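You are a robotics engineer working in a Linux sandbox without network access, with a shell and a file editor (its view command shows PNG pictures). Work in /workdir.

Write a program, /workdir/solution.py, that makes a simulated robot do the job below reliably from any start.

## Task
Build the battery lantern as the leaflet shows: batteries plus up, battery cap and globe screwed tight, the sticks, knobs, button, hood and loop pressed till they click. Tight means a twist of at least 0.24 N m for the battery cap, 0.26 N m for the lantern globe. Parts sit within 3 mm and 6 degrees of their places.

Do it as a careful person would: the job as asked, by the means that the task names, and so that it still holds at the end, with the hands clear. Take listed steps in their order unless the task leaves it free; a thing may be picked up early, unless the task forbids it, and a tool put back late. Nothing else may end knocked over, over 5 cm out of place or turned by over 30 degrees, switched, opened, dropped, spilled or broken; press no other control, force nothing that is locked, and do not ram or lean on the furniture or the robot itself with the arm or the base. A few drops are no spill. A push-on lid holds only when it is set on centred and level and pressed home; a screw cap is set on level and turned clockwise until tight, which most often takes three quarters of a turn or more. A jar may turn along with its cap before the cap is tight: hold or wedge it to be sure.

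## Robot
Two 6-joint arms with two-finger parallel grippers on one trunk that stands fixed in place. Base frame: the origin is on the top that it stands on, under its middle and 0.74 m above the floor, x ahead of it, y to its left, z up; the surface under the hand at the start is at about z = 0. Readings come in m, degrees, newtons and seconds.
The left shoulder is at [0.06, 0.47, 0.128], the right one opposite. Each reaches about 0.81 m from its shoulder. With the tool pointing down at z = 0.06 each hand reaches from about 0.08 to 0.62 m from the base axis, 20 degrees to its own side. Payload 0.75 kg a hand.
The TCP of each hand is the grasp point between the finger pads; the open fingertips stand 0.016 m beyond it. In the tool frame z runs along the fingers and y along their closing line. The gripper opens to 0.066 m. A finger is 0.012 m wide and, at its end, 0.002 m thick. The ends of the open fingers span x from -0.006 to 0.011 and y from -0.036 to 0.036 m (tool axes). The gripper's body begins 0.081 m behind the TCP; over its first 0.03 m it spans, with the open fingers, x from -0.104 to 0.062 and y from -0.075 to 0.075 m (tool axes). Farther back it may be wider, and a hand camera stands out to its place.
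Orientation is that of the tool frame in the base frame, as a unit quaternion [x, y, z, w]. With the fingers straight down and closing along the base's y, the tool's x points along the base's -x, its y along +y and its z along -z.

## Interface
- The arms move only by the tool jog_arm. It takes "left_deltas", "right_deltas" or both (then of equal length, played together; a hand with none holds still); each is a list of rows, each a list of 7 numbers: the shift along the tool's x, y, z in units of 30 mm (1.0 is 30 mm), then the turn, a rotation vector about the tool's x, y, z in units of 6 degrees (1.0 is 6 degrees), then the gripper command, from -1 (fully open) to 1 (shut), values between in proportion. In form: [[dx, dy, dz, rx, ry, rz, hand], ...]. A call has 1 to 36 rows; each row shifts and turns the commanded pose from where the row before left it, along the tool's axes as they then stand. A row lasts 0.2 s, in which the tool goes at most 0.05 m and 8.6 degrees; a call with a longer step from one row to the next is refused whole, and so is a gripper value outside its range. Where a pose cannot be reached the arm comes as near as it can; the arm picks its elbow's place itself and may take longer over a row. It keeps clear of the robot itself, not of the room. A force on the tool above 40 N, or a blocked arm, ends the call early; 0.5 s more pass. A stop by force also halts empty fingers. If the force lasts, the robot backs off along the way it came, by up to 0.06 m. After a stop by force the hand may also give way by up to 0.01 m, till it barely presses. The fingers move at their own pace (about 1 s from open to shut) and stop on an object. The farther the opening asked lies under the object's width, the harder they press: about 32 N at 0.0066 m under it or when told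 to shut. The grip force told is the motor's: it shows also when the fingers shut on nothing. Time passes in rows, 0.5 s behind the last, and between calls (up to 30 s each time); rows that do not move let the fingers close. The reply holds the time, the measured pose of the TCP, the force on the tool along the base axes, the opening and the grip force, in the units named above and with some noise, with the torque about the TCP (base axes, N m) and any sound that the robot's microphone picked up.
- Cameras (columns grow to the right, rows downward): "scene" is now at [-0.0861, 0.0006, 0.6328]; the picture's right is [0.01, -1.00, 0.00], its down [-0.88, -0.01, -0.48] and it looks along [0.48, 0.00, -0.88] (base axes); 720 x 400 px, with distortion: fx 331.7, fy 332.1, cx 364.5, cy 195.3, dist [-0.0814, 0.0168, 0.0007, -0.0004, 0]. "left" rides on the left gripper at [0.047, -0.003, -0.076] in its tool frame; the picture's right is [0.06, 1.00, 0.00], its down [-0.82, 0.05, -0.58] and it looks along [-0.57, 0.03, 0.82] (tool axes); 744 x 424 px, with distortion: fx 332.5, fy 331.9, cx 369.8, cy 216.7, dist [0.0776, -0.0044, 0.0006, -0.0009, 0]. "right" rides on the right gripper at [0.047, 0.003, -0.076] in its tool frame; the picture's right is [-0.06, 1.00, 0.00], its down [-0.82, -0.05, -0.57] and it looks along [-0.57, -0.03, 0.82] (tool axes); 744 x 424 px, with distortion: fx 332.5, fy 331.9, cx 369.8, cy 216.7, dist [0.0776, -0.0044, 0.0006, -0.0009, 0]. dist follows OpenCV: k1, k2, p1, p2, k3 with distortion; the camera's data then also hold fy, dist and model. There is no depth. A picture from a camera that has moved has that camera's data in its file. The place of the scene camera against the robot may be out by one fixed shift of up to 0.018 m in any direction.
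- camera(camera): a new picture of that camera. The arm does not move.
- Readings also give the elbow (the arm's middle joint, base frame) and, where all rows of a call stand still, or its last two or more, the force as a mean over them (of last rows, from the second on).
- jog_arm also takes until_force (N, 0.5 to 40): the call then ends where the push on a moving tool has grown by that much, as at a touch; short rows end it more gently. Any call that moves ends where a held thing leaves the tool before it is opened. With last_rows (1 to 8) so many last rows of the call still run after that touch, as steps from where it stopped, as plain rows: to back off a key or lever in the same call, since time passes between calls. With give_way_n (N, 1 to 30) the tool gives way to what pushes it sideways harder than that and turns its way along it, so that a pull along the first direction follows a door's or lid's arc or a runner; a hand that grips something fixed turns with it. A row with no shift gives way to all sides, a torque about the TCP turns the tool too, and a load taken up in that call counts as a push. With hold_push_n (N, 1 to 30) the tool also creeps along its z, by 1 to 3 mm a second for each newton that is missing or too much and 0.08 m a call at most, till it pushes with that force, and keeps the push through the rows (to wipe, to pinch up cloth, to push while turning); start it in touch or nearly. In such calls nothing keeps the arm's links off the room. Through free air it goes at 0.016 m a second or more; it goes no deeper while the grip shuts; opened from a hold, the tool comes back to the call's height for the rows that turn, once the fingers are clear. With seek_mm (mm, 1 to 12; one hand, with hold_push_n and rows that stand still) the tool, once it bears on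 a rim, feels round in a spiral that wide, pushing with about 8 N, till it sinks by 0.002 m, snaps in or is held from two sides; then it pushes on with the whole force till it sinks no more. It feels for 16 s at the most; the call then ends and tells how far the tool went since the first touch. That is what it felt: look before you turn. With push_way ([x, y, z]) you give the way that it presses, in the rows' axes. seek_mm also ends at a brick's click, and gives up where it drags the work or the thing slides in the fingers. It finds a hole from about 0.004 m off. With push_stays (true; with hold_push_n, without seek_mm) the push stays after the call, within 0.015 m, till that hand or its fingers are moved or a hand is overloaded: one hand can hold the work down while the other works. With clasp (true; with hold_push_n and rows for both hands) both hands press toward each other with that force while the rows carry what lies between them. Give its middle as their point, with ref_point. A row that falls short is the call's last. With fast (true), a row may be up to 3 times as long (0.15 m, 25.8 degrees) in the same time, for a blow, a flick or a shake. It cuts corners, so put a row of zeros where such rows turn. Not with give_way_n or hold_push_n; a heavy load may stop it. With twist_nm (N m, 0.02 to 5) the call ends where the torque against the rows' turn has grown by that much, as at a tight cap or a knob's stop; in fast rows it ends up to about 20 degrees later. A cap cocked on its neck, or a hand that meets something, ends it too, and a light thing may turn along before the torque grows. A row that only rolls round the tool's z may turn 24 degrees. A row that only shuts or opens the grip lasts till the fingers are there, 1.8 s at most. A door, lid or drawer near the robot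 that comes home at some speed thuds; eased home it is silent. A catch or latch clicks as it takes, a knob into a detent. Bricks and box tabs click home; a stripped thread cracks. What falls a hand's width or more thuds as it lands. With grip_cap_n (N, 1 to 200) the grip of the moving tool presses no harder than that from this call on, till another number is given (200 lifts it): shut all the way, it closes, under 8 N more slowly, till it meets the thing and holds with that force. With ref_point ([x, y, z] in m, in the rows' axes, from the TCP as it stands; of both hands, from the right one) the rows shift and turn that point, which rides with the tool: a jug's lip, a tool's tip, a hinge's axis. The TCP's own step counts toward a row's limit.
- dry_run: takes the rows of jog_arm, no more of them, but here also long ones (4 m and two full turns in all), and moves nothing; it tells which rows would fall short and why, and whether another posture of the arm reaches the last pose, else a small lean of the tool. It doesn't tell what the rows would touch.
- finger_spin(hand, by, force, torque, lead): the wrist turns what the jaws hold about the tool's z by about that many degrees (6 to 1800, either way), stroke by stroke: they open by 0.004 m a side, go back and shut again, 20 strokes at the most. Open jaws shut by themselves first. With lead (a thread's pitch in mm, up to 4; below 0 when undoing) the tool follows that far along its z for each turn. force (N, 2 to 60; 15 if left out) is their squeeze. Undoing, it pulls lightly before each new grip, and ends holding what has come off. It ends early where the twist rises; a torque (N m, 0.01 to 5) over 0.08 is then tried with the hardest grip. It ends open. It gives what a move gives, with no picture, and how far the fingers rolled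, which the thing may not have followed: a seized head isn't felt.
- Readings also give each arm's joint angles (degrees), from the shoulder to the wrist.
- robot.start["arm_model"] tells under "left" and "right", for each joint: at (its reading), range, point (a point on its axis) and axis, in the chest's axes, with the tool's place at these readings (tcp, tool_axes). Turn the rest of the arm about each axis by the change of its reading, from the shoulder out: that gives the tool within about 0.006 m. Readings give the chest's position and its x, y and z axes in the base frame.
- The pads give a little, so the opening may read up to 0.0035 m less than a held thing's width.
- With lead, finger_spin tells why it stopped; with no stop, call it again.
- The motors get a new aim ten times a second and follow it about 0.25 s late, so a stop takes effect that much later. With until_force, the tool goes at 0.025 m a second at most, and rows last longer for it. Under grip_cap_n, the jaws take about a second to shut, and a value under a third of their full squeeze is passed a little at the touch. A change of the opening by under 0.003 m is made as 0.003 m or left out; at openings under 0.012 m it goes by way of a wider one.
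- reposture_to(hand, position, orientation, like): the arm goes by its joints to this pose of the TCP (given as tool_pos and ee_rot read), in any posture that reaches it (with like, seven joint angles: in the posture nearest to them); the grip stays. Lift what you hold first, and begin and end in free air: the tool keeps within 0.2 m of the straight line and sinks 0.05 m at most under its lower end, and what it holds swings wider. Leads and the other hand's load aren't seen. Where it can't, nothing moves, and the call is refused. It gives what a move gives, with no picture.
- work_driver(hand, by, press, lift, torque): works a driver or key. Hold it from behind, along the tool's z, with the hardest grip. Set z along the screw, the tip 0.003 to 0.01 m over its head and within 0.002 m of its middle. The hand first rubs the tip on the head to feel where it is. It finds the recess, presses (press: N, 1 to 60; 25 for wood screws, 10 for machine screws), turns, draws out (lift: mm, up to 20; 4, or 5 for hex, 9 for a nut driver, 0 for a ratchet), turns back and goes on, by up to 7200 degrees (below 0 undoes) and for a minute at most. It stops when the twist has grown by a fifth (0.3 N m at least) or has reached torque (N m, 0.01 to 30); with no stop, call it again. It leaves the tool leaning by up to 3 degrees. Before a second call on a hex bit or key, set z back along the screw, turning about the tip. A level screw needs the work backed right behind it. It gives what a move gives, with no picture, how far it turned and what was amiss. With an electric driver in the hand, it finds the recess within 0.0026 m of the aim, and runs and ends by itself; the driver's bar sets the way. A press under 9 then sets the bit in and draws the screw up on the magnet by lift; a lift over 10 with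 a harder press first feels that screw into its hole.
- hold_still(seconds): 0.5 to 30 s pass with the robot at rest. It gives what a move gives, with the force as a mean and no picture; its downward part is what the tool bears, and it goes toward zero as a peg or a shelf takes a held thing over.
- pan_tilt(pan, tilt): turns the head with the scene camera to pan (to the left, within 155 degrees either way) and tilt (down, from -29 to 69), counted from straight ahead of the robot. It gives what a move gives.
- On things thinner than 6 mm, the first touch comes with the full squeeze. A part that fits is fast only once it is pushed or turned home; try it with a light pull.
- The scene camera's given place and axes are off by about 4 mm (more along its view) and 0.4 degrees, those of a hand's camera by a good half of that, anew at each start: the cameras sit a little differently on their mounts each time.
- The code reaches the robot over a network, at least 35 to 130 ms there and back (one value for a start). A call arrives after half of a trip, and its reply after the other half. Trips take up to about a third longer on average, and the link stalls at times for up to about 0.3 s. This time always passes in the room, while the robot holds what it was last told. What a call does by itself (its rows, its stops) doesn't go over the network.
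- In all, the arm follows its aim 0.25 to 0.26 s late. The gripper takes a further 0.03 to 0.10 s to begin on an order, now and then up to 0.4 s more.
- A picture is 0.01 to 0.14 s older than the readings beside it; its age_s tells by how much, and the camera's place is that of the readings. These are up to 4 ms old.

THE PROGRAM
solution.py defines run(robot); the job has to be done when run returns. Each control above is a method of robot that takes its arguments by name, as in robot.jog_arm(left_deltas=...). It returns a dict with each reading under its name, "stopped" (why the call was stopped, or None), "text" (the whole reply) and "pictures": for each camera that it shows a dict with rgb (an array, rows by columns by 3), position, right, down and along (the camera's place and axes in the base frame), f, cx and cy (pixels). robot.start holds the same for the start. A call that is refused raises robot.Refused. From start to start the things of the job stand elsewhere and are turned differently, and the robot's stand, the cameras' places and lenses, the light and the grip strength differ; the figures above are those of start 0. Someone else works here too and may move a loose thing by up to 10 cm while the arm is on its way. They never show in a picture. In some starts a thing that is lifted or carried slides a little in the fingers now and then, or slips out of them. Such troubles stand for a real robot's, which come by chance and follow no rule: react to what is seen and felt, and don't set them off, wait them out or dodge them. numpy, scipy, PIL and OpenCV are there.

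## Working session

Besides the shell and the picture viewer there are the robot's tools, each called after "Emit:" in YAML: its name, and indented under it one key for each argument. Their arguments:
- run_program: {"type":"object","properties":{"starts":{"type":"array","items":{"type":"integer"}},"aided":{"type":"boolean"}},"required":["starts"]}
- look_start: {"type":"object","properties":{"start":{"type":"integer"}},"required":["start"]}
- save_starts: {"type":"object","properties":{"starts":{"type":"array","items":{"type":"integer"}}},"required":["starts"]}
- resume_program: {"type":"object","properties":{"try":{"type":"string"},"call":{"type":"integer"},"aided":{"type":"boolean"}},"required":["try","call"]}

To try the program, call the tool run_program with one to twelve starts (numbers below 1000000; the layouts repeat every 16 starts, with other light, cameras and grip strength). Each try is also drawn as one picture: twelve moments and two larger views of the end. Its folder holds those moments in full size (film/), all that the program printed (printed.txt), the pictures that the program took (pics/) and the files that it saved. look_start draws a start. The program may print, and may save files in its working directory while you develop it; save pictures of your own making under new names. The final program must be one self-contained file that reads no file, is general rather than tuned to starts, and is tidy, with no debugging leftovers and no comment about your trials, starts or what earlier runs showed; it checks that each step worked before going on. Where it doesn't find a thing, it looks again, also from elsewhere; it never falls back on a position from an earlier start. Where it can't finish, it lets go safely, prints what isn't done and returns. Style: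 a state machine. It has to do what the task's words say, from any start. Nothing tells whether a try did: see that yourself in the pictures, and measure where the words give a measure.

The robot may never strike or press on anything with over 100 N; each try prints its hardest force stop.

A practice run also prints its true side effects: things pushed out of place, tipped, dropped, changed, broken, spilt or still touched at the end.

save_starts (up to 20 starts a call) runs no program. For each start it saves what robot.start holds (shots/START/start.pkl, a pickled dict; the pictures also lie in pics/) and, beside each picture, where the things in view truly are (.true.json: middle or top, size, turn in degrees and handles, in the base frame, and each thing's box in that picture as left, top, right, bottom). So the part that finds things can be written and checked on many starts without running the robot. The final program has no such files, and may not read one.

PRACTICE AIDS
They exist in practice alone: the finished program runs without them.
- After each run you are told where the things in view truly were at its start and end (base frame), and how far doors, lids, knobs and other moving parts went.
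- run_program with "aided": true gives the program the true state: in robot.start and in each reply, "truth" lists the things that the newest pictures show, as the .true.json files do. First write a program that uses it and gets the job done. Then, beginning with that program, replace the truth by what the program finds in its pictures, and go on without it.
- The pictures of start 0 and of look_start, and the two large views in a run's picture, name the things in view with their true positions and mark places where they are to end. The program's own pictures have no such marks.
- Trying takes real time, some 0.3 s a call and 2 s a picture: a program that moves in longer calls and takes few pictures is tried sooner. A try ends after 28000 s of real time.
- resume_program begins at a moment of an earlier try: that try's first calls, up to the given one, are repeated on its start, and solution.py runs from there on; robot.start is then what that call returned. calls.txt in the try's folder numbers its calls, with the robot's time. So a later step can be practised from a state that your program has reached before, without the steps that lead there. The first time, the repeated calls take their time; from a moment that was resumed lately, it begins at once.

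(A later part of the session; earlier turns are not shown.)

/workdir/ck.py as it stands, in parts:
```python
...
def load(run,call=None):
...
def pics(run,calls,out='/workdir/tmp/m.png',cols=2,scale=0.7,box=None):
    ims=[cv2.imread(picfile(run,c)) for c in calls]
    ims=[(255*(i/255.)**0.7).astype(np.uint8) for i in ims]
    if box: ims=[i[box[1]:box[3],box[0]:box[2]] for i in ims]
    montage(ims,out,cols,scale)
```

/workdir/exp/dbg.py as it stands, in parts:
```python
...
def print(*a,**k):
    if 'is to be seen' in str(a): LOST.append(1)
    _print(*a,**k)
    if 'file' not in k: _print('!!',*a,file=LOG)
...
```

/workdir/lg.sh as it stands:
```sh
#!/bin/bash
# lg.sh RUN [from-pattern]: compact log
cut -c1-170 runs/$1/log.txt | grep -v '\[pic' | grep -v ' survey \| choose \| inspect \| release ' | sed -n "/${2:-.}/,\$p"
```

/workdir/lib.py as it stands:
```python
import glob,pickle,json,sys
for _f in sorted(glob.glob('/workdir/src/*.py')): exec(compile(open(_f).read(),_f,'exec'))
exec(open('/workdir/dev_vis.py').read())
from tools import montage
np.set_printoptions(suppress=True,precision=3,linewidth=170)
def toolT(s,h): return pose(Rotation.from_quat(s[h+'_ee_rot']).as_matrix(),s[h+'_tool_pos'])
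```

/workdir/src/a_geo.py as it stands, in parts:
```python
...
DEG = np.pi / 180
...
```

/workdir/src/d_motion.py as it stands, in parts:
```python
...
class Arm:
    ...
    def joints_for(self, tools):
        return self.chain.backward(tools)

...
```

Emit:
run_program:
  starts: [48,49,51,52,54,56,57,58,59,60,61,63]

```text
start 48: the program ran to its end; ended at 1198 s after 754 calls; force stops 0; side effects: none; picture: runs/031_start48/film.png
truly, at the start (base frame, m): battery middle [0.265, 0.136, 0.025], turned -92.0 degrees; battery middle [0.117, 0.061, 0.025], turned 13.0 degrees; battery middle [0.287, 0.203, 0.025], turned -106.0 degrees; seal ring middle [0.407, -0.18, 0.004], turned -34.0 degrees; reflector cap middle [0.273, -0.155, 0.01], turned -167.0 degrees; battery cap middle [0.121, -0.089, 0.023], turned -106.0 degrees; led stick middle [0.407, 0.268, 0.044], turned -90.0 degrees; led stick middle [0.407, 0.22, 0.044], turned -90.0 degrees; led stick middle [0.407, 0.172, 0.044], turned -90.0 degrees; lantern globe middle [0.189, 0.02, 0.028], turned -8.0 degrees; lantern hood middle [0.329, -0.369, 0.019], turned 7.0 degrees; carry loop middle [0.088, 0.31, 0.006], turned 2.0 degrees; black knob middle [0.153, 0.135, 0.008], turned 168.0 degrees; red button middle [0.344, 0.369, 0.008], turned -72.0 degrees; white knob middle [0.334, 0.102, 0.008], turned 27.0 degrees; lantern foot middle [0.315, -0.03, 0.03], turned -90.0 degrees
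truly, at the end (base frame, m): seal ring middle [0.331, -0.03, 0.079], turned -48.0 degrees; reflector cap middle [0.332, -0.031, 0.151], turned -157.0 degrees; battery cap middle [0.331, -0.03, 0.069], turned -129.0 degrees; led stick middle [0.32, -0.035, 0.116], turned -101.0 degrees; led stick middle [0.333, -0.018, 0.116], turned -101.0 degrees; lantern globe middle [0.186, -0.12, 0.044], turned -92.0 degrees; lantern hood middle [0.329, -0.369, 0.019], turned 7.0 degrees; black knob middle [0.275, -0.003, 0.028], turned -171.0 degrees; red button middle [0.275, -0.031, 0.028], turned -141.0 degrees; white knob middle [0.276, -0.059, 0.028], turned 19.0 degrees; insert leaflet middle [0.564, 0.77, 0.133], turned -90.0 degrees; led driver middle [0.265, -0.725, 0.009], turned -78.0 degrees; brown kit box left side middle [0.253, -0.859, 0.002], turned to -0.0 degrees (shut 90.0, open 0.0); brown kit box left back ear middle [0.338, -0.86, 0.002], turned to 0.0 degrees (shut 90.0, open 0.0); brown kit box left front ear middle [0.166, -0.86, 0.002], turned to -0.0 degrees (shut 90.0, open 0.0); brown kit box left lid wing middle [0.422, -0.871, 0.002], turned to 0.0 degrees (shut 90.0, open 0.0)
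truly, parts that move: brown kit box left back ear turns from 90 (shut) to 0 (open) degrees: 0 at the start, 0 to 0 on the way, 0 at the end; brown kit box left side turns from 90 (shut) to 0 (open) degrees: -0 at the start, -0 to -0 on the way, -0 at the end; brown kit box left front ear turns from 90 (shut) to 0 (open) degrees: -0 at the start, -0 to -0 on the way, -0 at the end; brown kit box left lid wing turns from 90 (shut) to 0 (open) degrees: 0 at the start, 0 to 0 on the way, 0 at the end; brown kit box inner wall turns from 90 (shut) to 0 (open) degrees: -0 at the start, -0 to -0 on the way, -0 at the end; brown kit box wall top turns from 90 (shut) to 0 (open) degrees: -0 at the start, -0 to -0 on the way, -0 at the end
Setback in aim: stopped in row 7 (left hand): the held thing left the tool; the commanded pose is now the measured one
Setback in examine: the battery is not in its seat
Setback in aim: the seal ring cannot be set on in this grip
Setback in aim: stopped in row 20 (right hand): the held thing left the tool; the commanded pose is now the measured one
Setback in search: no globe is to be seen

start 49: the program ran to its end; ended at 1233 s after 725 calls; force stops 0; side effects: none; picture: runs/031_start49/film.png
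truly, at the start (base frame, m): battery middle [0.38, 0.312, 0.025], turned -100.0 degrees; battery middle [0.175, 0.073, 0.025], turned -27.0 degrees; battery middle [0.336, 0.098, 0.025], turned 93.0 degrees; seal ring middle [0.033, -0.105, 0.004], turned 62.0 degrees; reflector cap middle [-0.001, -0.215, 0.01], turned -52.0 degrees; battery cap middle [0.331, -0.12, 0.023], turned -119.0 degrees; led stick middle [0.307, 0.268, 0.044], turned -90.0 degrees; led stick middle [0.307, 0.22, 0.044], turned -90.0 degrees; led stick middle [0.307, 0.172, 0.044], turned -90.0 degrees; lantern globe middle [0.237, -0.23, 0.028], turned -124.0 degrees; lantern hood middle [0.415, -0.4, 0.019], turned 1.0 degrees; carry loop middle [0.13, -0.109, 0.007], turned 76.0 degrees; black knob middle [0.379, 0.194, 0.008], turned 101.0 degrees; red button middle [0.074, 0.039, 0.008], turned -100.0 degrees; white knob middle [0.028, 0.181, 0.008], turned 66.0 degrees; lantern foot middle [0.215, -0.03, 0.03], turned -90.0 degrees
truly, at the end (base frame, m): seal ring middle [0.231, -0.03, 0.079], turned -31.0 degrees; reflector cap middle [0.231, -0.028, 0.151], turned -89.0 degrees; battery cap middle [0.231, -0.03, 0.069], turned -114.0 degrees; led stick middle [0.23, -0.018, 0.116], turned -130.0 degrees; led stick middle [0.221, -0.037, 0.116], turned -43.0 degrees; led stick middle [0.243, -0.035, 0.116], turned -114.0 degrees; lantern globe middle [0.231, -0.03, 0.127], turned -108.0 degrees; lantern hood middle [0.231, -0.03, 0.184], turned 60.0 degrees; carry loop middle [0.231, -0.03, 0.215], turned -90.0 degrees; black knob middle [0.175, -0.003, 0.028], turned -118.0 degrees; red button middle [0.175, -0.031, 0.028], turned -48.0 degrees; white knob middle [0.176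, -0.059, 0.028], turned 96.0 degrees; wire loop middle [0.189, 0.571, 0.024], turned -90.0 degrees; led driver middle [0.165, -0.725, 0.009], turned -78.0 degrees; insert leaflet middle [0.464, 0.77, 0.133], turned -90.0 degrees; brown kit box left back ear middle [0.238, -0.86, 0.002], turned to 0.0 degrees (shut 90.0, open 0.0)
truly, parts that move: brown kit box left back ear turns from 90 (shut) to 0 (open) degrees: 0 at the start, 0 to 0 on the way, 0 at the end
The lantern is built.

start 51: the program ran to its end; ended at 1591 s after 951 calls; force stops 0; side effects: none; picture: runs/031_start51/film.png
truly, at the start (base frame, m): battery middle [0.211, -0.121, 0.025], turned 112.0 degrees; battery middle [0.203, 0.161, 0.025], turned -57.0 degrees; battery middle [0.18, 0.126, 0.025], turned -45.0 degrees; seal ring middle [0.157, -0.268, 0.004], turned 179.0 degrees; reflector cap middle [0.333, -0.32, 0.01], turned -92.0 degrees; battery cap middle [0.279, 0.113, 0.023], turned -100.0 degrees; led stick middle [0.407, 0.268, 0.044], turned -90.0 degrees; led stick middle [0.407, 0.22, 0.044], turned -90.0 degrees; led stick middle [0.407, 0.172, 0.044], turned -90.0 degrees; lantern globe middle [0.129, 0.01, 0.028], turned 143.0 degrees; lantern hood middle [0.186, -0.362, 0.019], turned -26.0 degrees; carry loop middle [0.457, 0.081, 0.006], turned -43.0 degrees; black knob middle [0.198, 0.262, 0.008], turned 126.0 degrees; red button middle [0.394, -0.179, 0.008], turned -95.0 degrees; white knob middle [0.537, 0.236, 0.008], turned -122.0 degrees; lantern foot middle [0.315, -0.03, 0.03], turned -90.0 degrees
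truly, at the end (base frame, m): seal ring middle [0.33, -0.03, 0.079], turned 151.0 degrees; reflector cap middle [0.33, -0.029, 0.151], turned -80.0 degrees; battery cap middle [0.331, -0.03, 0.069], turned -99.0 degrees; led stick middle [0.326, -0.018, 0.116], turned 126.0 degrees; led stick middle [0.323, -0.04, 0.116], turned 134.0 degrees; lantern globe middle [0.331, -0.03, 0.127], turned -73.0 degrees; lantern hood middle [0.331, -0.03, 0.184], turned 3.0 degrees; carry loop middle [0.331, -0.03, 0.215], turned 90.0 degrees; black knob middle [0.274, -0.003, 0.028], turned 126.0 degrees; red button middle [0.275, -0.031, 0.028], turned -44.0 degrees; white knob middle [0.275, -0.059, 0.028], turned -26.0 degrees; led driver middle [0.265, -0.725, 0.009], turned -78.0 degrees; insert leaflet middle [0.564, 0.77, 0.133], turned -90.0 degrees; brown kit box left back ear middle [0.338, -0.86, 0.002], turned to 0.0 degrees (shut 90.0, open 0.0); brown kit box left side middle [0.253, -0.859, 0.002], turned to -0.0 degrees (shut 90.0, open 0.0); brown kit box left front ear middle [0.166, -0.86, 0.002], turned to -0.0 degrees (shut 90.0, open 0.0)
truly, parts that move: brown kit box left back ear turns from 90 (shut) to 0 (open) degrees: 0 at the start, 0 to 0 on the way, 0 at the end; brown kit box left side turns from 90 (shut) to 0 (open) degrees: -0 at the start, -0 to -0 on the way, -0 at the end; brown kit box left front ear turns from 90 (shut) to 0 (open) degrees: -0 at the start, -0 to -0 on the way, -0 at the end; brown kit box left lid wing turns from 90 (shut) to 0 (open) degrees: 0 at the start, 0 to 0 on the way, 0 at the end
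Setback in aim: the led stick cannot be set on in this grip
Setback in aim: the led stick cannot be set on in this grip
Setback in aim: the led stick cannot be set on in this grip
Setback in plan: no way to take the led stick
Setback in aim: stopped in row 8 (left hand): the held thing left the tool; the commanded pose is now the measured one
The lantern is built.

start 52: the program ran to its end; ended at 1235 s after 767 calls; force stops 0; side effects: none; picture: runs/031_start52/film.png
truly, at the start (base frame, m): battery middle [0.425, 0.004, 0.025], turned 154.0 degrees; battery middle [0.214, 0.175, 0.025], turned 141.0 degrees; battery middle [0.107, 0.301, 0.025], turned -54.0 degrees; seal ring middle [0.167, -0.038, 0.004], turned -1.0 degrees; reflector cap middle [0.087, -0.092, 0.01], turned -16.0 degrees; battery cap middle [0.471, -0.248, 0.023], turned 72.0 degrees; led stick middle [0.407, 0.368, 0.044], turned -90.0 degrees; led stick middle [0.407, 0.32, 0.044], turned -90.0 degrees; led stick middle [0.407, 0.272, 0.044], turned -90.0 degrees; lantern globe middle [0.33, -0.24, 0.028], turned -153.0 degrees; lantern hood middle [0.091, -0.31, 0.019], turned -141.0 degrees; carry loop middle [0.503, 0.296, 0.006], turned 135.0 degrees; black knob middle [0.263, 0.235, 0.008], turned 108.0 degrees; red button middle [0.444, 0.18, 0.008], turned 175.0 degrees; white knob middle [0.429, 0.114, 0.008], turned 143.0 degrees; lantern foot middle [0.315, 0.07, 0.03], turned -90.0 degrees
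truly, at the end (base frame, m): seal ring middle [0.33, 0.071, 0.079], turned 1.0 degrees; reflector cap middle [0.33, 0.07, 0.151], turned 33.0 degrees; battery cap middle [0.331, 0.07, 0.069], turned 101.0 degrees; led stick middle [0.318, 0.068, 0.116], turned -96.0 degrees; led stick middle [0.335, 0.082, 0.116], turned 144.0 degrees; lantern globe middle [0.331, 0.07, 0.127], turned 122.0 degrees; lantern hood middle [0.331, 0.07, 0.184], turned -120.0 degrees; carry loop middle [0.331, 0.07, 0.215], turned 91.0 degrees; black knob middle [0.274, 0.098, 0.028], turned 107.0 degrees; red button middle [0.275, 0.07, 0.028], turned -126.0 degrees; white knob middle [0.275, 0.042, 0.028], turned 133.0 degrees; led driver middle [0.265, -0.625, 0.009], turned -78.0 degrees; brown kit box left back ear middle [0.338, -0.76, 0.002], turned to 0.0 degrees (shut 90.0, open 0.0); brown kit box left side middle [0.253, -0.759, 0.002], turned to -0.0 degrees (shut 90.0, open 0.0); brown kit box left lid wing middle [0.422, -0.771, 0.002], turned to 0.0 degrees (shut 90.0, open 0.0); brown kit box left front ear middle [0.166, -0.76, 0.002], turned to -0.0 degrees (shut 90.0, open 0.0)
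truly, parts that move: brown kit box left back ear turns from 90 (shut) to 0 (open) degrees: 0 at the start, 0 to 0 on the way, 0 at the end; brown kit box left side turns from 90 (shut) to 0 (open) degrees: -0 at the start, -0 to -0 on the way, -0 at the end; brown kit box left lid wing turns from 90 (shut) to 0 (open) degrees: 0 at the start, 0 to 0 on the way, 0 at the end; brown kit box left front ear turns from 90 (shut) to 0 (open) degrees: -0 at the start, -0 to -0 on the way, -0 at the end
Setback in aim: stopped in row 8 (left hand): the held thing left the tool; the commanded pose is now the measured one
Setback in examine: the led stick is not in its seat
The lantern is built.

start 54: the program ran to its end; ended at 1292 s after 807 calls; force stops 0; side effects: none; picture: runs/031_start54/film.png
truly, at the start (base frame, m): battery middle [0.114, 0.017, 0.025], turned 125.0 degrees; battery middle [0.278, 0.043, 0.025], turned 4.0 degrees; battery middle [0.45, -0.005, 0.025], turned 128.0 degrees; seal ring middle [0.192, -0.185, 0.004], turned -62.0 degrees; reflector cap middle [0.351, -0.436, 0.01], turned -102.0 degrees; battery cap middle [0.331, -0.273, 0.023], turned 177.0 degrees; led stick middle [0.407, 0.168, 0.044], turned -90.0 degrees; led stick middle [0.407, 0.12, 0.044], turned -90.0 degrees; led stick middle [0.407, 0.072, 0.044], turned -90.0 degrees; lantern globe middle [0.383, -0.542, 0.028], turned 177.0 degrees; lantern hood middle [0.245, -0.494, 0.019], turned -28.0 degrees; carry loop middle [0.166, 0.208, 0.006], turned -89.0 degrees; black knob middle [0.206, 0.253, 0.008], turned -74.0 degrees; red button middle [0.239, -0.003, 0.008], turned -84.0 degrees; white knob middle [0.14, -0.063, 0.008], turned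 57.0 degrees; lantern foot middle [0.315, -0.13, 0.03], turned -90.0 degrees
truly, at the end (base frame, m): seal ring middle [0.33, -0.13, 0.079], turned -105.0 degrees; reflector cap middle [0.332, -0.131, 0.151], turned -69.0 degrees; battery cap middle [0.331, -0.131, 0.069], turned -170.0 degrees; led stick middle [0.333, -0.143, 0.116], turned -68.0 degrees; led stick middle [0.34, -0.123, 0.116], turned 36.0 degrees; led stick middle [0.319, -0.126, 0.116], turned -11.0 degrees; lantern globe middle [0.331, -0.131, 0.127], turned 32.0 degrees; lantern hood middle [0.331, -0.131, 0.184], turned 14.0 degrees; carry loop middle [0.331, -0.131, 0.215], turned 90.0 degrees; black knob middle [0.274, -0.103, 0.028], turned -82.0 degrees; red button middle [0.275, -0.131, 0.028], turned -63.0 degrees; white knob middle [0.275, -0.159, 0.028], turned 90.0 degrees; insert leaflet middle [0.564, 0.67, 0.133], turned -90.0 degrees; led driver middle [0.265, -0.825, 0.009], turned -78.0 degrees; lantern foot middle [0.315, -0.131, 0.03], turned -90.0 degrees
truly, parts that move: brown kit box left back ear turns from 90 (shut) to 0 (open) degrees: 0 at the start, 0 to 0 on the way, 0 at the end
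Setback in aim: the black knob cannot be set on in this grip
Setback in aim: the seal ring cannot be set on in this grip
Setback in take: the hood is no longer there
The lantern is built.

start 56: the program ran to its end; ended at 1279 s after 797 calls; force stops 0; side effects: none; picture: runs/031_start56/film.png
truly, at the start (base frame, m): battery middle [0.254, 0.237, 0.025], turned -97.0 degrees; battery middle [0.159, 0.209, 0.025], turned 98.0 degrees; battery middle [0.385, 0.115, 0.025], turned 136.0 degrees; seal ring middle [0.215, -0.119, 0.004], turned -20.0 degrees; reflector cap middle [0.118, -0.202, 0.01], turned 97.0 degrees; battery cap middle [0.099, -0.032, 0.023], turned 11.0 degrees; led stick middle [0.357, 0.318, 0.044], turned -90.0 degrees; led stick middle [0.357, 0.27, 0.044], turned -90.0 degrees; led stick middle [0.357, 0.222, 0.044], turned -90.0 degrees; lantern globe middle [0.108, 0.112, 0.028], turned -40.0 degrees; lantern hood middle [0.368, -0.199, 0.019], turned 52.0 degrees; carry loop middle [0.293, 0.14, 0.006], turned -157.0 degrees; black knob middle [0.161, 0.275, 0.008], turned 44.0 degrees; red button middle [0.239, 0.104, 0.008], turned 64.0 degrees; white knob middle [0.17, 0.381, 0.008], turned 47.0 degrees; wire loop middle [0.239, 0.529, 0.024], turned -90.0 degrees
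truly, at the end (base frame, m): seal ring middle [0.281, 0.019, 0.079], turned -29.0 degrees; reflector cap middle [0.28, 0.02, 0.151], turned 26.0 degrees; battery cap middle [0.281, 0.02, 0.069], turned 1.0 degrees; led stick middle [0.271, 0.013, 0.116], turned -62.0 degrees; lantern globe middle [0.281, 0.02, 0.127], turned 145.0 degrees; lantern hood middle [0.281, 0.02, 0.184], turned 72.0 degrees; carry loop middle [0.281, 0.02, 0.215], turned 90.0 degrees; black knob middle [0.225, 0.047, 0.028], turned 55.0 degrees; red button middle [0.225, 0.019, 0.028], turned 44.0 degrees; white knob middle [0.225, -0.009, 0.028], turned -43.0 degrees; led driver middle [0.215, -0.675, 0.009], turned -78.0 degrees; brown kit box left back ear middle [0.289, -0.81, 0.002], turned to 0.0 degrees (shut 90.0, open 0.0); brown kit box left side middle [0.203, -0.809, 0.002], turned to -0.0 degrees (shut 90.0, open 0.0); brown kit box left lid wing middle [0.372, -0.82, 0.002], turned to 0.0 degrees (shut 90.0, open 0.0); insert leaflet middle [0.514, 0.82, 0.133], turned -90.0 degrees; brown kit box left front ear middle [0.116, -0.809, 0.002], turned to -0.0 degrees (shut 90.0, open 0.0)
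truly, parts that move: brown kit box left back ear turns from 90 (shut) to 0 (open) degrees: 0 at the start, 0 to 0 on the way, 0 at the end; brown kit box left side turns from 90 (shut) to 0 (open) degrees: -0 at the start, -0 to -0 on the way, -0 at the end; brown kit box left lid wing turns from 90 (shut) to 0 (open) degrees: 0 at the start, 0 to 0 on the way, 0 at the end; brown kit box left front ear turns from 90 (shut) to 0 (open) degrees: -0 at the start, -0 to -0 on the way, -0 at the end
Setback in take: something is in the fingers' way
Setback in take: something is in the fingers' way
Setback in take: something is in the fingers' way
Setback in poke: the way leads out of reach
The lantern is built.

start 57: the program ran to its end; ended at 417 s after 264 calls; force stops 4, the hardest at 55 N; side effects: ins leaflet tipped; lan foot tipped; ins leaflet was pushed out of place; ins leaflet is still touched; picture: runs/031_start57/film.png
truly, at the start (base frame, m): battery middle [0.362, 0.103, 0.007], turned -90.0 degrees; battery middle [0.226, -0.056, 0.025], turned 70.0 degrees; battery middle [0.398, 0.138, 0.025], turned -82.0 degrees; seal ring middle [0.052, -0.201, 0.004], turned -58.0 degrees; reflector cap middle [0.236, -0.617, 0.01], turned -26.0 degrees; battery cap middle [0.164, -0.029, 0.023], turned -11.0 degrees; led stick middle [0.307, 0.118, 0.044], turned -90.0 degrees; led stick middle [0.307, 0.07, 0.044], turned -90.0 degrees; led stick middle [0.307, 0.022, 0.044], turned -90.0 degrees; lantern globe middle [0.246, -0.318, 0.028], turned 120.0 degrees; lantern hood middle [0.277, -0.463, 0.019], turned -71.0 degrees; carry loop middle [0.248, 0.217, 0.006], turned 58.0 degrees; black knob middle [0.341, -0.139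, 0.008], turned -55.0 degrees; red button middle [0.348, -0.222, 0.008], turned 163.0 degrees; white knob middle [0.222, 0.112, 0.008], turned -180.0 degrees; insert leaflet middle [0.464, 0.62, 0.133], turned -90.0 degrees
truly, at the end (base frame, m): battery middle [0.362, 0.103, 0.007], turned -90.0 degrees; battery middle [0.226, -0.056, 0.025], turned 70.0 degrees; battery middle [0.398, 0.138, 0.025], turned -82.0 degrees; seal ring middle [0.052, -0.201, 0.004], turned -58.0 degrees; reflector cap middle [0.236, -0.617, 0.01], turned -26.0 degrees; battery cap middle [0.164, -0.029, 0.023], turned -11.0 degrees; led stick middle [0.307, 0.118, 0.044], turned -90.0 degrees; led stick middle [0.307, 0.07, 0.044], turned -90.0 degrees; led stick middle [0.307, 0.022, 0.044], turned -90.0 degrees; lantern globe middle [0.246, -0.318, 0.028], turned 120.0 degrees; lantern hood middle [0.277, -0.463, 0.019], turned -71.0 degrees; carry loop middle [0.248, 0.217, 0.006], turned 58.0 degrees; black knob middle [0.251, -0.133, 0.095], turned -61.0 degrees; white knob middle [0.17, -0.213, 0.014], turned 96.0 degrees; insert leaflet middle [0.214, 0.524, 0.123], turned -95.0 degrees; lantern foot middle [0.267, -0.163, 0.06], turned -46.0 degrees
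Setback in examine: the white knob is not in its seat
Setback in search: stopped in row 36 (left hand): the force on the tool passed its limit at 45 N (the readings are from after the stop); the commanded pose is now the measured one
Setback in inspect: stopped in row 22 (left hand): the force on the tool passed its limit at 55 N (the readings are from after the stop); the commanded pose is now the measured one
Setback in inspect: stopped in row 22 (left hand): the force on the tool passed its limit at 47 N (the readings are from after the stop); the commanded pose is now the measured one
Setback in inspect: stopped in row 23 (left hand): the force on the tool passed its limit at 48 N (the readings are from after the stop); the commanded pose is now the measured one

start 58: the program ran to its end; ended at 1490 s after 869 calls; force stops 0; side effects: none; picture: runs/031_start58/film.png
truly, at the start (base frame, m): battery middle [0.305, 0.268, 0.025], turned 59.0 degrees; battery middle [0.452, 0.312, 0.025], turned -142.0 degrees; battery middle [0.314, 0.099, 0.025], turned 112.0 degrees; seal ring middle [0.333, -0.279, 0.004], turned 21.0 degrees; reflector cap middle [0.418, -0.177, 0.01], turned 34.0 degrees; battery cap middle [0.11, 0.024, 0.023], turned 130.0 degrees; led stick middle [0.407, 0.268, 0.044], turned -90.0 degrees; led stick middle [0.407, 0.22, 0.044], turned -90.0 degrees; led stick middle [0.407, 0.172, 0.044], turned -90.0 degrees; lantern globe middle [0.297, -0.163, 0.028], turned 139.0 degrees; lantern hood middle [0.143, -0.231, 0.019], turned 11.0 degrees; carry loop middle [0.341, 0.047, 0.008], turned 69.0 degrees; black knob middle [0.45, 0.19, 0.008], turned -66.0 degrees; red button middle [0.232, 0.126, 0.008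], turned -123.0 degrees; white knob middle [0.463, 0.068, 0.008], turned 8.0 degrees; lantern foot middle [0.315, -0.03, 0.03], turned -90.0 degrees
truly, at the end (base frame, m): seal ring middle [0.316, -0.031, 0.082], turned 31.0 degrees; reflector cap middle [0.323, -0.033, 0.154], turned 51.0 degrees; battery cap middle [0.315, -0.031, 0.071], turned 132.0 degrees; led stick middle [0.317, -0.019, 0.119], turned -123.0 degrees; led stick middle [0.31, -0.039, 0.12], turned -173.0 degrees; lantern globe middle [0.32, -0.031, 0.13], turned 43.0 degrees; lantern hood middle [0.324, -0.031, 0.186], turned 1.0 degrees; carry loop middle [0.327, -0.031, 0.217], turned 89.0 degrees; black knob middle [0.257, -0.003, 0.035], turned 65.0 degrees; red button middle [0.257, -0.031, 0.035], turned -153.0 degrees; white knob middle [0.257, -0.059, 0.035], turned 26.0 degrees; led driver middle [0.265, -0.725, 0.009], turned -78.0 degrees; insert leaflet middle [0.564, 0.77, 0.133], turned -90.0 degrees; brown kit box left back ear middle [0.338, -0.86, 0.002], turned to 0.0 degrees (shut 90.0, open 0.0); brown kit box left side middle [0.253, -0.859, 0.002], turned to -0.0 degrees (shut 90.0, open 0.0); brown kit box left front ear middle [0.166, -0.86, 0.002], turned to -0.0 degrees (shut 90.0, open 0.0)
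truly, parts that move: brown kit box left back ear turns from 90 (shut) to 0 (open) degrees: 0 at the start, 0 to 0 on the way, 0 at the end; brown kit box left side turns from 90 (shut) to 0 (open) degrees: -0 at the start, -0 to -0 on the way, -0 at the end; brown kit box left front ear turns from 90 (shut) to 0 (open) degrees: -0 at the start, -0 to -0 on the way, -0 at the end
Setback in aim: stopped in row 12 (left hand): the held thing left the tool; the commanded pose is now the measured one
Setback in plan: no way to take the battery
Setback in aim: the led stick cannot be set on in this grip
Setback in put_down: stopped in row 29 (left hand): the held thing left the tool; the commanded pose is now the measured one
The lantern is built.

start 59: the program ran to its end; ended at 1603 s after 982 calls; force stops 0; side effects: none; picture: runs/031_start59/film.png
truly, at the start (base frame, m): battery middle [0.31, 0.007, 0.025], turned -121.0 degrees; battery middle [0.41, 0.105, 0.025], turned 18.0 degrees; battery middle [0.303, 0.136, 0.035], turned -80.0 degrees; seal ring middle [0.141, -0.3, 0.004], turned 12.0 degrees; reflector cap middle [0.399, -0.079, 0.01], turned -110.0 degrees; battery cap middle [0.375, -0.357, 0.023], turned -12.0 degrees; led stick middle [0.357, 0.168, 0.044], turned -90.0 degrees; led stick middle [0.357, 0.12, 0.044], turned -90.0 degrees; led stick middle [0.357, 0.072, 0.044], turned -90.0 degrees; lantern globe middle [0.119, -0.018, 0.028], turned 11.0 degrees; lantern hood middle [0.265, -0.479, 0.019], turned 39.0 degrees; carry loop middle [0.231, 0.021, 0.006], turned 22.0 degrees; black knob middle [0.041, 0.192, 0.008], turned 176.0 degrees; red button middle [0.422, 0.192, 0.008], turned -72.0 degrees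; white knob middle [0.31, 0.276, 0.008], turned -16.0 degrees; lantern foot middle [0.265, -0.13, 0.03], turned -90.0 degrees
truly, at the end (base frame, m): seal ring middle [0.281, -0.131, 0.079], turned -52.0 degrees; reflector cap middle [0.283, -0.13, 0.151], turned -113.0 degrees; battery cap middle [0.281, -0.131, 0.069], turned 15.0 degrees; led stick middle [0.278, -0.119, 0.116], turned 133.0 degrees; led stick middle [0.272, -0.139, 0.116], turned -175.0 degrees; led stick middle [0.293, -0.134, 0.116], turned -99.0 degrees; lantern globe middle [0.281, -0.131, 0.127], turned 27.0 degrees; lantern hood middle [0.281, -0.131, 0.184], turned 99.0 degrees; carry loop middle [0.281, -0.131, 0.215], turned 89.0 degrees; black knob middle [0.225, -0.103, 0.028], turned -163.0 degrees; red button middle [0.225, -0.131, 0.028], turned 23.0 degrees; white knob middle [0.225, -0.159, 0.028], turned -55.0 degrees; insert leaflet middle [0.514, 0.67, 0.133], turned -90.0 degrees; led driver middle [0.215, -0.825, 0.009], turned -78.0 degrees; lantern foot middle [0.265, -0.131, 0.03], turned -90.0 degrees
Setback in aim: the white knob cannot be set on in this grip
Setback in aim: stopped in row 6 (right hand): the held thing left the tool; the commanded pose is now the measured one
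Setback in take: stopped in row 6 (right hand): the held thing left the tool; the commanded pose is now the measured one
Setback in take: the seal ring is no longer there
Setback in review: stopped in row 20 (left hand): the held thing left the tool; the commanded pose is now the measured one
The lantern is built.

start 60: the program ran to its end; ended at 1484 s after 868 calls; force stops 0; side effects: none; picture: runs/031_start60/film.png
truly, at the start (base frame, m): battery middle [0.213, 0.044, 0.025], turned -19.0 degrees; battery middle [0.261, 0.037, 0.025], turned 147.0 degrees; battery middle [0.191, 0.173, 0.025], turned 141.0 degrees; seal ring middle [0.276, -0.248, 0.004], turned -148.0 degrees; reflector cap middle [0.178, -0.394, 0.01], turned 99.0 degrees; battery cap middle [0.144, -0.222, 0.023], turned -158.0 degrees; led stick middle [0.307, 0.218, 0.044], turned -90.0 degrees; led stick middle [0.307, 0.17, 0.044], turned -90.0 degrees; led stick middle [0.307, 0.122, 0.044], turned -90.0 degrees; lantern globe middle [0.319, -0.114, 0.028], turned 177.0 degrees; lantern hood middle [0.285, -0.359, 0.019], turned 138.0 degrees; carry loop middle [0.053, 0.285, 0.006], turned 141.0 degrees; black knob middle [0.318, 0.006, 0.008], turned 83.0 degrees; red button middle [0.497, 0.194, 0.008], turned 133.0 degrees; white knob middle [0.131, 0.043, 0.008], turned 137.0 degrees; lantern foot middle [0.215, -0.08, 0.03], turned -90.0 degrees
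truly, at the end (base frame, m): seal ring middle [0.23, -0.08, 0.079], turned -147.0 degrees; reflector cap middle [0.231, -0.079, 0.151], turned 154.0 degrees; battery cap middle [0.231, -0.08, 0.069], turned -161.0 degrees; led stick middle [0.218, -0.078, 0.116], turned -115.0 degrees; led stick middle [0.239, -0.07, 0.116], turned 45.0 degrees; lantern globe middle [0.231, -0.08, 0.127], turned 59.0 degrees; lantern hood middle [0.231, -0.08, 0.184], turned 176.0 degrees; carry loop middle [0.231, -0.08, 0.215], turned 89.0 degrees; black knob middle [0.175, -0.052, 0.028], turned 83.0 degrees; red button middle [0.175, -0.08, 0.028], turned 126.0 degrees; white knob middle [0.174, -0.108, 0.028], turned 167.0 degrees; wire loop middle [0.189, 0.521, 0.024], turned -90.0 degrees; wire loop middle [0.189, 0.476, 0.024], turned -90.0 degrees; insert leaflet middle [0.464, 0.72, 0.133], turned -90.0 degrees; led driver middle [0.165, -0.775, 0.009], turned -78.0 degrees
Setback in take: no clear way
Setback in aim: no clear way
Setback in aim: the led stick cannot be set on in this grip
Setback in aim: the led stick cannot be set on in this grip
Setback in take: the globe is no longer there
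The lantern is built.

start 61: the program ran to its end; ended at 1291 s after 835 calls; force stops 0; side effects: none; picture: runs/031_start61/film.png
truly, at the start (base frame, m): battery middle [0.24, 0.466, 0.025], turned -51.0 degrees; battery middle [0.436, 0.149, 0.025], turned 43.0 degrees; battery middle [0.188, 0.165, 0.025], turned -89.0 degrees; seal ring middle [0.241, -0.145, 0.004], turned 85.0 degrees; reflector cap middle [0.161, -0.215, 0.01], turned 90.0 degrees; battery cap middle [0.349, 0.174, 0.023], turned 151.0 degrees; led stick middle [0.407, 0.368, 0.044], turned -90.0 degrees; led stick middle [0.407, 0.32, 0.044], turned -90.0 degrees; led stick middle [0.407, 0.272, 0.044], turned -90.0 degrees; lantern globe middle [0.15, -0.293, 0.028], turned 87.0 degrees; lantern hood middle [0.403, -0.145, 0.019], turned -113.0 degrees; carry loop middle [0.246, 0.301, 0.006], turned -42.0 degrees; black knob middle [0.139, 0.293, 0.008], turned 164.0 degrees; red button middle [0.29, 0.397, 0.008], turned 8.0 degrees; white knob middle [0.309, 0.24, 0.008], turned 78.0 degrees; led driver middle [0.265, -0.625, 0.009], turned -78.0 degrees
truly, at the end (base frame, m): seal ring middle [0.331, 0.071, 0.079], turned 118.0 degrees; reflector cap middle [0.33, 0.07, 0.151], turned -78.0 degrees; battery cap middle [0.331, 0.07, 0.069], turned 151.0 degrees; led stick middle [0.324, 0.081, 0.116], turned -133.0 degrees; led stick middle [0.325, 0.059, 0.116], turned 156.0 degrees; lantern globe middle [0.331, 0.07, 0.127], turned 90.0 degrees; lantern hood middle [0.331, 0.07, 0.184], turned -43.0 degrees; carry loop middle [0.331, 0.07, 0.215], turned 90.0 degrees; black knob middle [0.274, 0.097, 0.028], turned 176.0 degrees; red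 button middle [0.275, 0.069, 0.028], turned -61.0 degrees; white knob middle [0.275, 0.041, 0.028], turned 49.0 degrees; wire loop middle [0.289, 0.626, 0.024], turned -90.0 degrees; wire loop middle [0.289, 0.671, 0.024], turned -90.0 degrees; led driver middle [0.265, -0.625, 0.009], turned -78.0 degrees; brown kit box left side middle [0.253, -0.759, 0.002], turned to -0.0 degrees (shut 90.0, open 0.0); brown kit box left back ear middle [0.339, -0.76, 0.002], turned to 0.0 degrees (shut 90.0, open 0.0)
truly, parts that move: brown kit box left side turns from 90 (shut) to 0 (open) degrees: -0 at the start, -0 to -0 on the way, -0 at the end; brown kit box left back ear turns from 90 (shut) to 0 (open) degrees: 0 at the start, 0 to 0 on the way, 0 at the end; brown kit box left front ear turns from 90 (shut) to 0 (open) degrees: -0 at the start, -0 to -0 on the way, -0 at the end
The lantern is built.

start 63: the program ran to its end; ended at 1314 s after 799 calls; force stops 0; side effects: none; picture: runs/031_start63/film.png
truly, at the start (base frame, m): battery middle [0.518, 0.289, 0.025], turned -83.0 degrees; battery middle [0.27, 0.167, 0.025], turned 61.0 degrees; battery middle [0.124, 0.339, 0.025], turned 88.0 degrees; seal ring middle [0.404, -0.456, 0.004], turned -130.0 degrees; reflector cap middle [0.172, -0.064, 0.01], turned -16.0 degrees; battery cap middle [0.21, -0.347, 0.023], turned -165.0 degrees; led stick middle [0.407, 0.268, 0.044], turned -90.0 degrees; led stick middle [0.407, 0.22, 0.044], turned -90.0 degrees; led stick middle [0.407, 0.172, 0.044], turned -90.0 degrees; lantern globe middle [0.349, -0.151, 0.028], turned 144.0 degrees; lantern hood middle [0.273, -0.471, 0.019], turned 61.0 degrees; carry loop middle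 [0.187, 0.324, 0.006], turned 112.0 degrees; black knob middle [0.29, 0.117, 0.008], turned -96.0 degrees; red button middle [0.336, 0.077, 0.008], turned -101.0 degrees; white knob middle [0.457, 0.362, 0.008], turned -87.0 degrees; lantern foot middle [0.315, -0.03, 0.03], turned -90.0 degrees
truly, at the end (base frame, m): seal ring middle [0.331, -0.029, 0.079], turned -93.0 degrees; reflector cap middle [0.331, -0.028, 0.151], turned -32.0 degrees; battery cap middle [0.331, -0.029, 0.069], turned 163.0 degrees; led stick middle [0.327, -0.041, 0.116], turned -117.0 degrees; led stick middle [0.323, -0.02, 0.116], turned -83.0 degrees; lantern globe middle [0.331, -0.029, 0.127], turned 85.0 degrees; lantern hood middle [0.331, -0.029, 0.184], turned 117.0 degrees; carry loop middle [0.331, -0.029, 0.215], turned 90.0 degrees; black knob middle [0.275, -0.001, 0.028], turned -96.0 degrees; red button middle [0.275, -0.029, 0.028], turned -142.0 degrees; white knob middle [0.275, -0.057, 0.028], turned 164.0 degrees; led driver middle [0.265, -0.725, 0.009], turned -78.0 degrees; insert leaflet middle [0.564, 0.77, 0.133], turned -90.0 degrees; brown kit box left back ear middle [0.338, -0.86, 0.002], turned to 0.0 degrees (shut 90.0, open 0.0); brown kit box left side middle [0.253, -0.859, 0.002], turned to -0.0 degrees (shut 90.0, open 0.0); brown kit box left front ear middle [0.166, -0.86, 0.002], turned to -0.0 degrees (shut 90.0, open 0.0)
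truly, parts that move: brown kit box left back ear turns from 90 (shut) to 0 (open) degrees: 0 at the start, 0 to 0 on the way, 0 at the end; brown kit box left side turns from 90 (shut) to 0 (open) degrees: -0 at the start, -0 to -0 on the way, -0 at the end; brown kit box left front ear turns from 90 (shut) to 0 (open) degrees: -0 at the start, -0 to -0 on the way, -0 at the end
Setback in review: stopped in row 14 (left hand): the held thing left the tool; the commanded pose is now the measured one
The lantern is built.
```

```bash
cd /workdir; mkdir -p bak/s31; cp src/*.py bak/s31; ./lg.sh 031_start57 | cut -c1-150 | sed -n '1,200p' | grep -n "" | sed -n '1,140p' | cut -d: -f2-
```

```text
0 t=0 cpu=1 start 
2 t=4 cpu=1 find_foot 
5 t=5 cpu=4 calibrate 
   calibrated 7 [ 0.01 -0.14  0.79 -1.86  0.95  0.29 -0.04 -0.52 -1.52] [ 0.21 -0.18  0.  ]
   calibrated 7 [ 0.52  0.03  0.16 -2.85  1.13  1.53 -0.01  0.5  -0.42] [ 0.21 -0.18  0.  ]
40 t=94 cpu=21 plan black knob
   plan right pitch -0.0 cost 1.05 at [ 0.34 -0.14  0.01] False None
41 t=94 cpu=21 take black knob
   hover 0.8 73 [ 0.1  0.2 -0.5  0.  -0.1 -0.1] [ 338.85 -142.81   -1.13]
      v [-0.3  0.   8.6] [-1.6 -1.6  0.6]
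      v [ 0.8  0.3 -0. ] [-0.2 -0.1  0.2]
   at grasp [ 0.6  0.5  0.8  0.1 -0.2  0.2] [-0.26  0.38 -0.14 -0.38  0.18  0.13]
   width 0.0173
49 t=105 cpu=22 review black knob
   held 0.94 47 [ 0.4 -0.   0.   0.1 -1.8  0.3] 0.0173
50 t=105 cpu=22 aim black knob
   held 0.93 48 [ 0.1  0.  -0.2  0.1 -0.1  0. ] 0.0173
   seat 0.73 96 [ 0.4  0.6 -0.2  0.1 -0.  -0.1] [0.14 0.11 0.19]
52 t=108 cpu=22 insert black knob
   over seat [ 0.2 -0.1 13.7  0.1 -0.1  0.3] [ 0.04  0.47  0.01 -0.71 -0.08  0.35]
      v [ 0.  -1.1  3.8] [-0.6 -0.9 -0.9]
      v [1.2 0.8 2. ] [-0.3  0.5  0.3]
      v [ 0.6 -0.3  0.5] [-0.5 -0.6 -0.7]
      v [1.1 1.2 7.2] [-0.5 -0.6  0.2]
      v [0.7 0.7 4. ] [-0.1  1.8  0.3]
      v [-0.1 -0.8  1.4] [-0.4 -0.2 -0.6]
      v [-0.  -0.7  0.8] [-0.3 -1.4  3.3]
   set on False [-0.  -0.7  0.8  0.  -0.   0.1] [-0.3 -1.4  3.3]
61 t=120 cpu=22 push black knob
   push 7 [-0.  -0.6  0.5  0.  -0.   0.1] [-1.4  0.3  9.8]
   push 12 [-0.2 -0.7  0.   0.  -0.   0.1] [-0.5  0.  13.9]
   >> 64 jog_arm heard: snap
   push 18 [-0.3 -0.7 -0.7  0.   0.1  0.1] [ 0.8  0.9 17.9]
   eased 0.68 -0.57 [0.5 1.5 9.8]
67 t=127 cpu=22 examine black knob
   seat 0.73 152 [ 0.3  0.6 -0.7  0.  -0.  -0.1] [0.11 0.08 0.13]
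   measured 0.83 73 [-0.1 -0.5  0.6  0.8 -0.4  0. ]
69 t=129 cpu=22 record black knob
74 t=137 cpu=24 plan red button
   plan right pitch 0.0 cost 0.88 at [ 0.34 -0.23  0.01] False None
75 t=137 cpu=24 take red button
   hover 0.9 74 [-0.   0.1 -0.3 -0.1 -0.   0.1] [ 344.92 -225.57    0.44]
      v [-0.  -0.9  7.3] [ 0.2  0.1 -0.7]
      v [ 0.7 -0.1  1.2] [ 0.2  0.9 -0.3]
      v [ 0.3 -0.3  1.2] [-0.5  0.3 -0.1]
      v [-0.7 -1.3 -0.2] [-0.6 -0.6 -0.4]
   at grasp [-0.2 -0.7  0.1 -0.1  0.  -0. ] [-0.21  0.45  0.07 -0.24  0.16  0.03]
   width 0.0136
85 t=150 cpu=24 review red button
   held 0.86 46 [ 0.3  0.1 -0.  -0.1 -1.6 -0.1] 0.0136
86 t=150 cpu=24 aim red button
   held 0.66 46 [ 0.3 -0.  -0.5 -0.   0.2  0. ] 0.0136
   seat 0.81 156 [ 0.1  0.2 -0.8 -0.2 -0.   0.1] [0.06 0.09 0.11]
89 t=154 cpu=24 insert red button
   over seat [ 0.1 -0.2 14.1 -0.1 -0.  -0.1] [-0.26  0.3   0.61 -0.74 -0.5   0.29]
      v [-0.1  0.2  5.5] [-0.1  0.5 -0.2]
      v [-0.6 -0.4  3.8] [ 0.3 -0.7 -1. ]
      v [0.2 0.1 2.5] [ 0.8 -0.5  0.5]
      v [ 0.7  0.3 -1.2] [-0.6 -1.4 -0.5]
      v [0.3 0.5 3.3] [ 0.6 -2.5  0.8]
      v [0.3 0.6 2.8] [ 0.1 -3.7  6.3]
   set on False [ 0.3  0.6  2.8  0.1 -0.1  0.1] [ 0.1 -3.7  6.3]
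99 t=167 cpu=25 push red button
   >> 100 jog_arm heard: snap
   push 7 [0.2 0.4 1.9 0.2 0.  0.2] [ 0.2 -1.4 12.9]
   eased 0.48 1.86 [ 0.5 -2.2 11. ]
103 t=172 cpu=25 examine red button
   seat 0.73 236 [ 1.   1.2 -0.5  0.  -0.  -0. ] [0.06 0.07 0.1 ]
   measured 0.88 74 [ 0.1 -0.1  0.9 -0.5 -0.1 -0. ]
105 t=174 cpu=25 record red button
110 t=184 cpu=26 plan white knob
   plan right pitch 20.0 cost 4.25 at [0.22 0.11 0.01] False None
111 t=184 cpu=28 take white knob
   hover 0.93 62 [-0.3  0.7 -0.5  0.1  0.   0.2] [220.45 109.5   -0.49]
      v [ 1.1 -0.6  9.6] [ 0.4  0.  -0.1]
      v [ 0.4 -1.  -1.1] [-0.9 -3.8  1.1]
   at grasp [ 0.8  0.1  0.9 -0.1 -0.  -0. ] [-0.2   0.9  -0.14 -0.61  0.54 -0.04]
   width 0.0177
119 t=200 cpu=28 review white knob
   held 0.97 32 [-0.2 -0.  -0.   0.  -0.   0. ] 0.0177
120 t=200 cpu=28 aim white knob
   held 0.88 54 [-0.1 -0.  -0.   0.   0.1  0. ] 0.0177
   seat 0.22 241 [ 0.5  0.2 -0.2 -0.1 -0.   0.1] [0.1  0.12 0.21]
123 t=205 cpu=29 insert white knob
   over seat [ 0.4 -0.  14.8  0.2 -0.2 -0.1] [-0.05  0.37  0.34 -0.65 -0.19  0.36]
      v [-0.3  1.4  6.2] [-0.3  1.  -0.6]
      v [ 0.8 -0.5  3.2] [-0.4 -0.7  0.8]
      v [-0.7  0.   0.2] [-0.1  0.  -0.4]
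      v [ 0.2 -0.   4. ] [ 0.6 -0.3 -0.1]
      v [-0.3  0.6  2.2] [ 0.3 -0.9 -0.7]
      v [-0.3 -0.4  0.4] [0.4 0.  0.5]
   set on False [-0.3 -0.4  0.4  0.1  0.1 -0.1] [0.4 0.  0.5]
130 t=215 cpu=29 push white knob
   push 7 [-0.6 -1.1 -2.7 -0.1  0.1  0.1] [ 0.1 -0.5  0.3]
   push 12 [-2.8 -1.4 -8.2 -0.4  0.6 -0.3] [-0.2 -1.   0.3]
   eased 3.85 -9.86 [-0.4 -1.   1.1]
135 t=221 cpu=29 examine white knob
   seat 0.16 318 [ 0.4  0.3 -0.2 -0.1 -0.1  0.1] [0.11 0.14 0.22]
   measured 0.0867 65 [-1.7  0.5  0.3 -0.2 -0.3 -0. ]
   seat 0.2 403 [ 0.8  0.8 -0.2 -0.1 -0.  -0. ] [0.11 0.12 0.2 ]
   measured 0.11 74 [-0.8 -0.2  1.2  0.1 -0.2  0. ]
!! Setback in examine: the white knob is not in its seat
140 t=225 cpu=30 recover white knob
144 t=232 cpu=31 search white knob
   route short 0.0067
   >> 242 jog_arm stopped in row 36 (left hand): the force on the tool passed its limit at 45 N (the readings are from after the stop); the commanded 
!! Setback in search: stopped in row 36 (left hand): the force on the tool passed its limit at 45 N (the readings are from after the stop); the comman
242 t=372 cpu=42 recover white knob
   >> 250 jog_arm stopped in row 22 (left hand): the force on the tool passed its limit at 55 N (the readings are from after the stop); the commanded 
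!! Setback in inspect: stopped in row 22 (left hand): the force on the tool passed its limit at 55 N (the readings are from after the stop); the comma
250 t=388 cpu=45 recover white knob
   >> 257 jog_arm stopped in row 22 (left hand): the force on the tool passed its limit at 47 N (the readings are from after the stop); the commanded 
!! Setback in inspect: stopped in row 22 (left hand): the force on the tool passed its limit at 47 N (the readings are from after the stop); the comma
257 t=403 cpu=47 recover white knob
   >> 259 reposture_to the left upper arm leant on something, up to 19 N
   >> 260 jog_arm the left upper arm leant on something, up to 19 N
   >> 261 jog_arm the left upper arm leant on something, up to 22 N
   >> 264 jog_arm the left upper arm leant on something, up to 20 N | stopped in row 23 (left hand): the force on the tool passed its limit at 48 N (t
!! Setback in inspect: stopped in row 23 (left hand): the force on the tool passed its limit at 48 N (the readings are from after the stop); the comma
264 t=417 cpu=50 recover white knob
```

View /workdir/runs/031_start57/film.png

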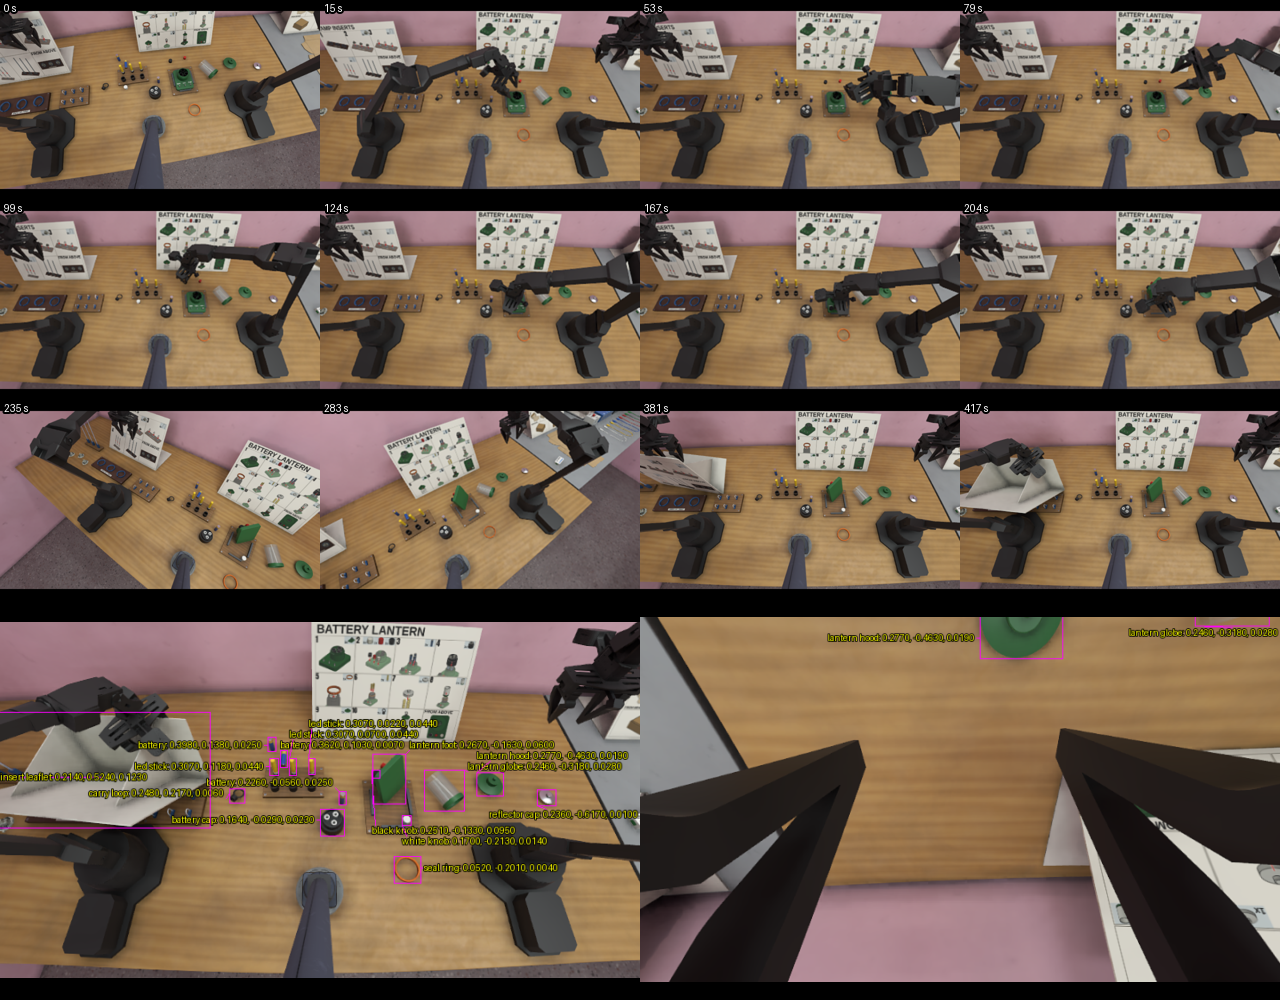

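```bash
cd /workdir; sed -n '103,124p' runs/031_start57/calls.txt | tr '\n' ';'; cat > t43.py <<'EOF'
from ck import *
run='031_start57'
L=[l.split() for l in open(f'runs/{run}/calls.txt')]
cs=[int(l[0]) for l in L if l[-1]=='camera' and 104<=int(l[0])<=124]; print(cs)
pics(run,cs,cols=3,scale=0.55)
job,V=load(run,111); arm=job.arm
for v in V:
    if 100<v['call']<125: print(v['call'],v['side'],v['tool'][:3,3],arm.joints_for(v['tool'])/DEG)
EOF
python t43.py; ls runs/031_start57/film
```

```text
103 172.3 s jog_arm;104 173.7 s jog_arm;105 173.8 s camera;106 177.3 s jog_arm;107 177.4 s camera;108 178.6 s dry_run;109 184.2 s jog_arm;110 184.3 s camera;111 185.9 s dry_run;112 191.2 s jog_arm;113 191.3 s camera;114 192.7 s jog_arm;115 193.9 s jog_arm;116 195.2 s jog_arm;117 196.5 s jog_arm;118 197.7 s jog_arm;119 199.8 s jog_arm;120 199.9 s camera;121 204.1 s jog_arm;122 205.3 s jog_arm;123 205.5 s camera;124 206.9 s jog_arm;[105, 107, 110, 113, 120, 123]
105 right [ 0.168 -0.178  0.066] [ 69.808   0.349 122.308  -0.283  58.099 -20.054]
110 right [0.197 0.089 0.068] [78.647 44.795 51.724 -7.256 76.766 40.125]
113 right [0.215 0.107 0.038] [  81.167   52.695   44.344  -19.383   77.323 -105.715]
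120 right [0.215 0.111 0.046] [  81.228   52.913   42.469  -19.301   78.135 -106.169]
123 right [ 0.17  -0.207  0.063] [ 75.326   6.172 118.264 -11.954  72.691 -29.141]
00_0s.png
01_15s.png
02_53s.png
03_79s.png
04_99s.png
05_124s.png
06_167s.png
07_204s.png
08_235s.png
09_283s.png
10_381s.png
11_417s.png
```

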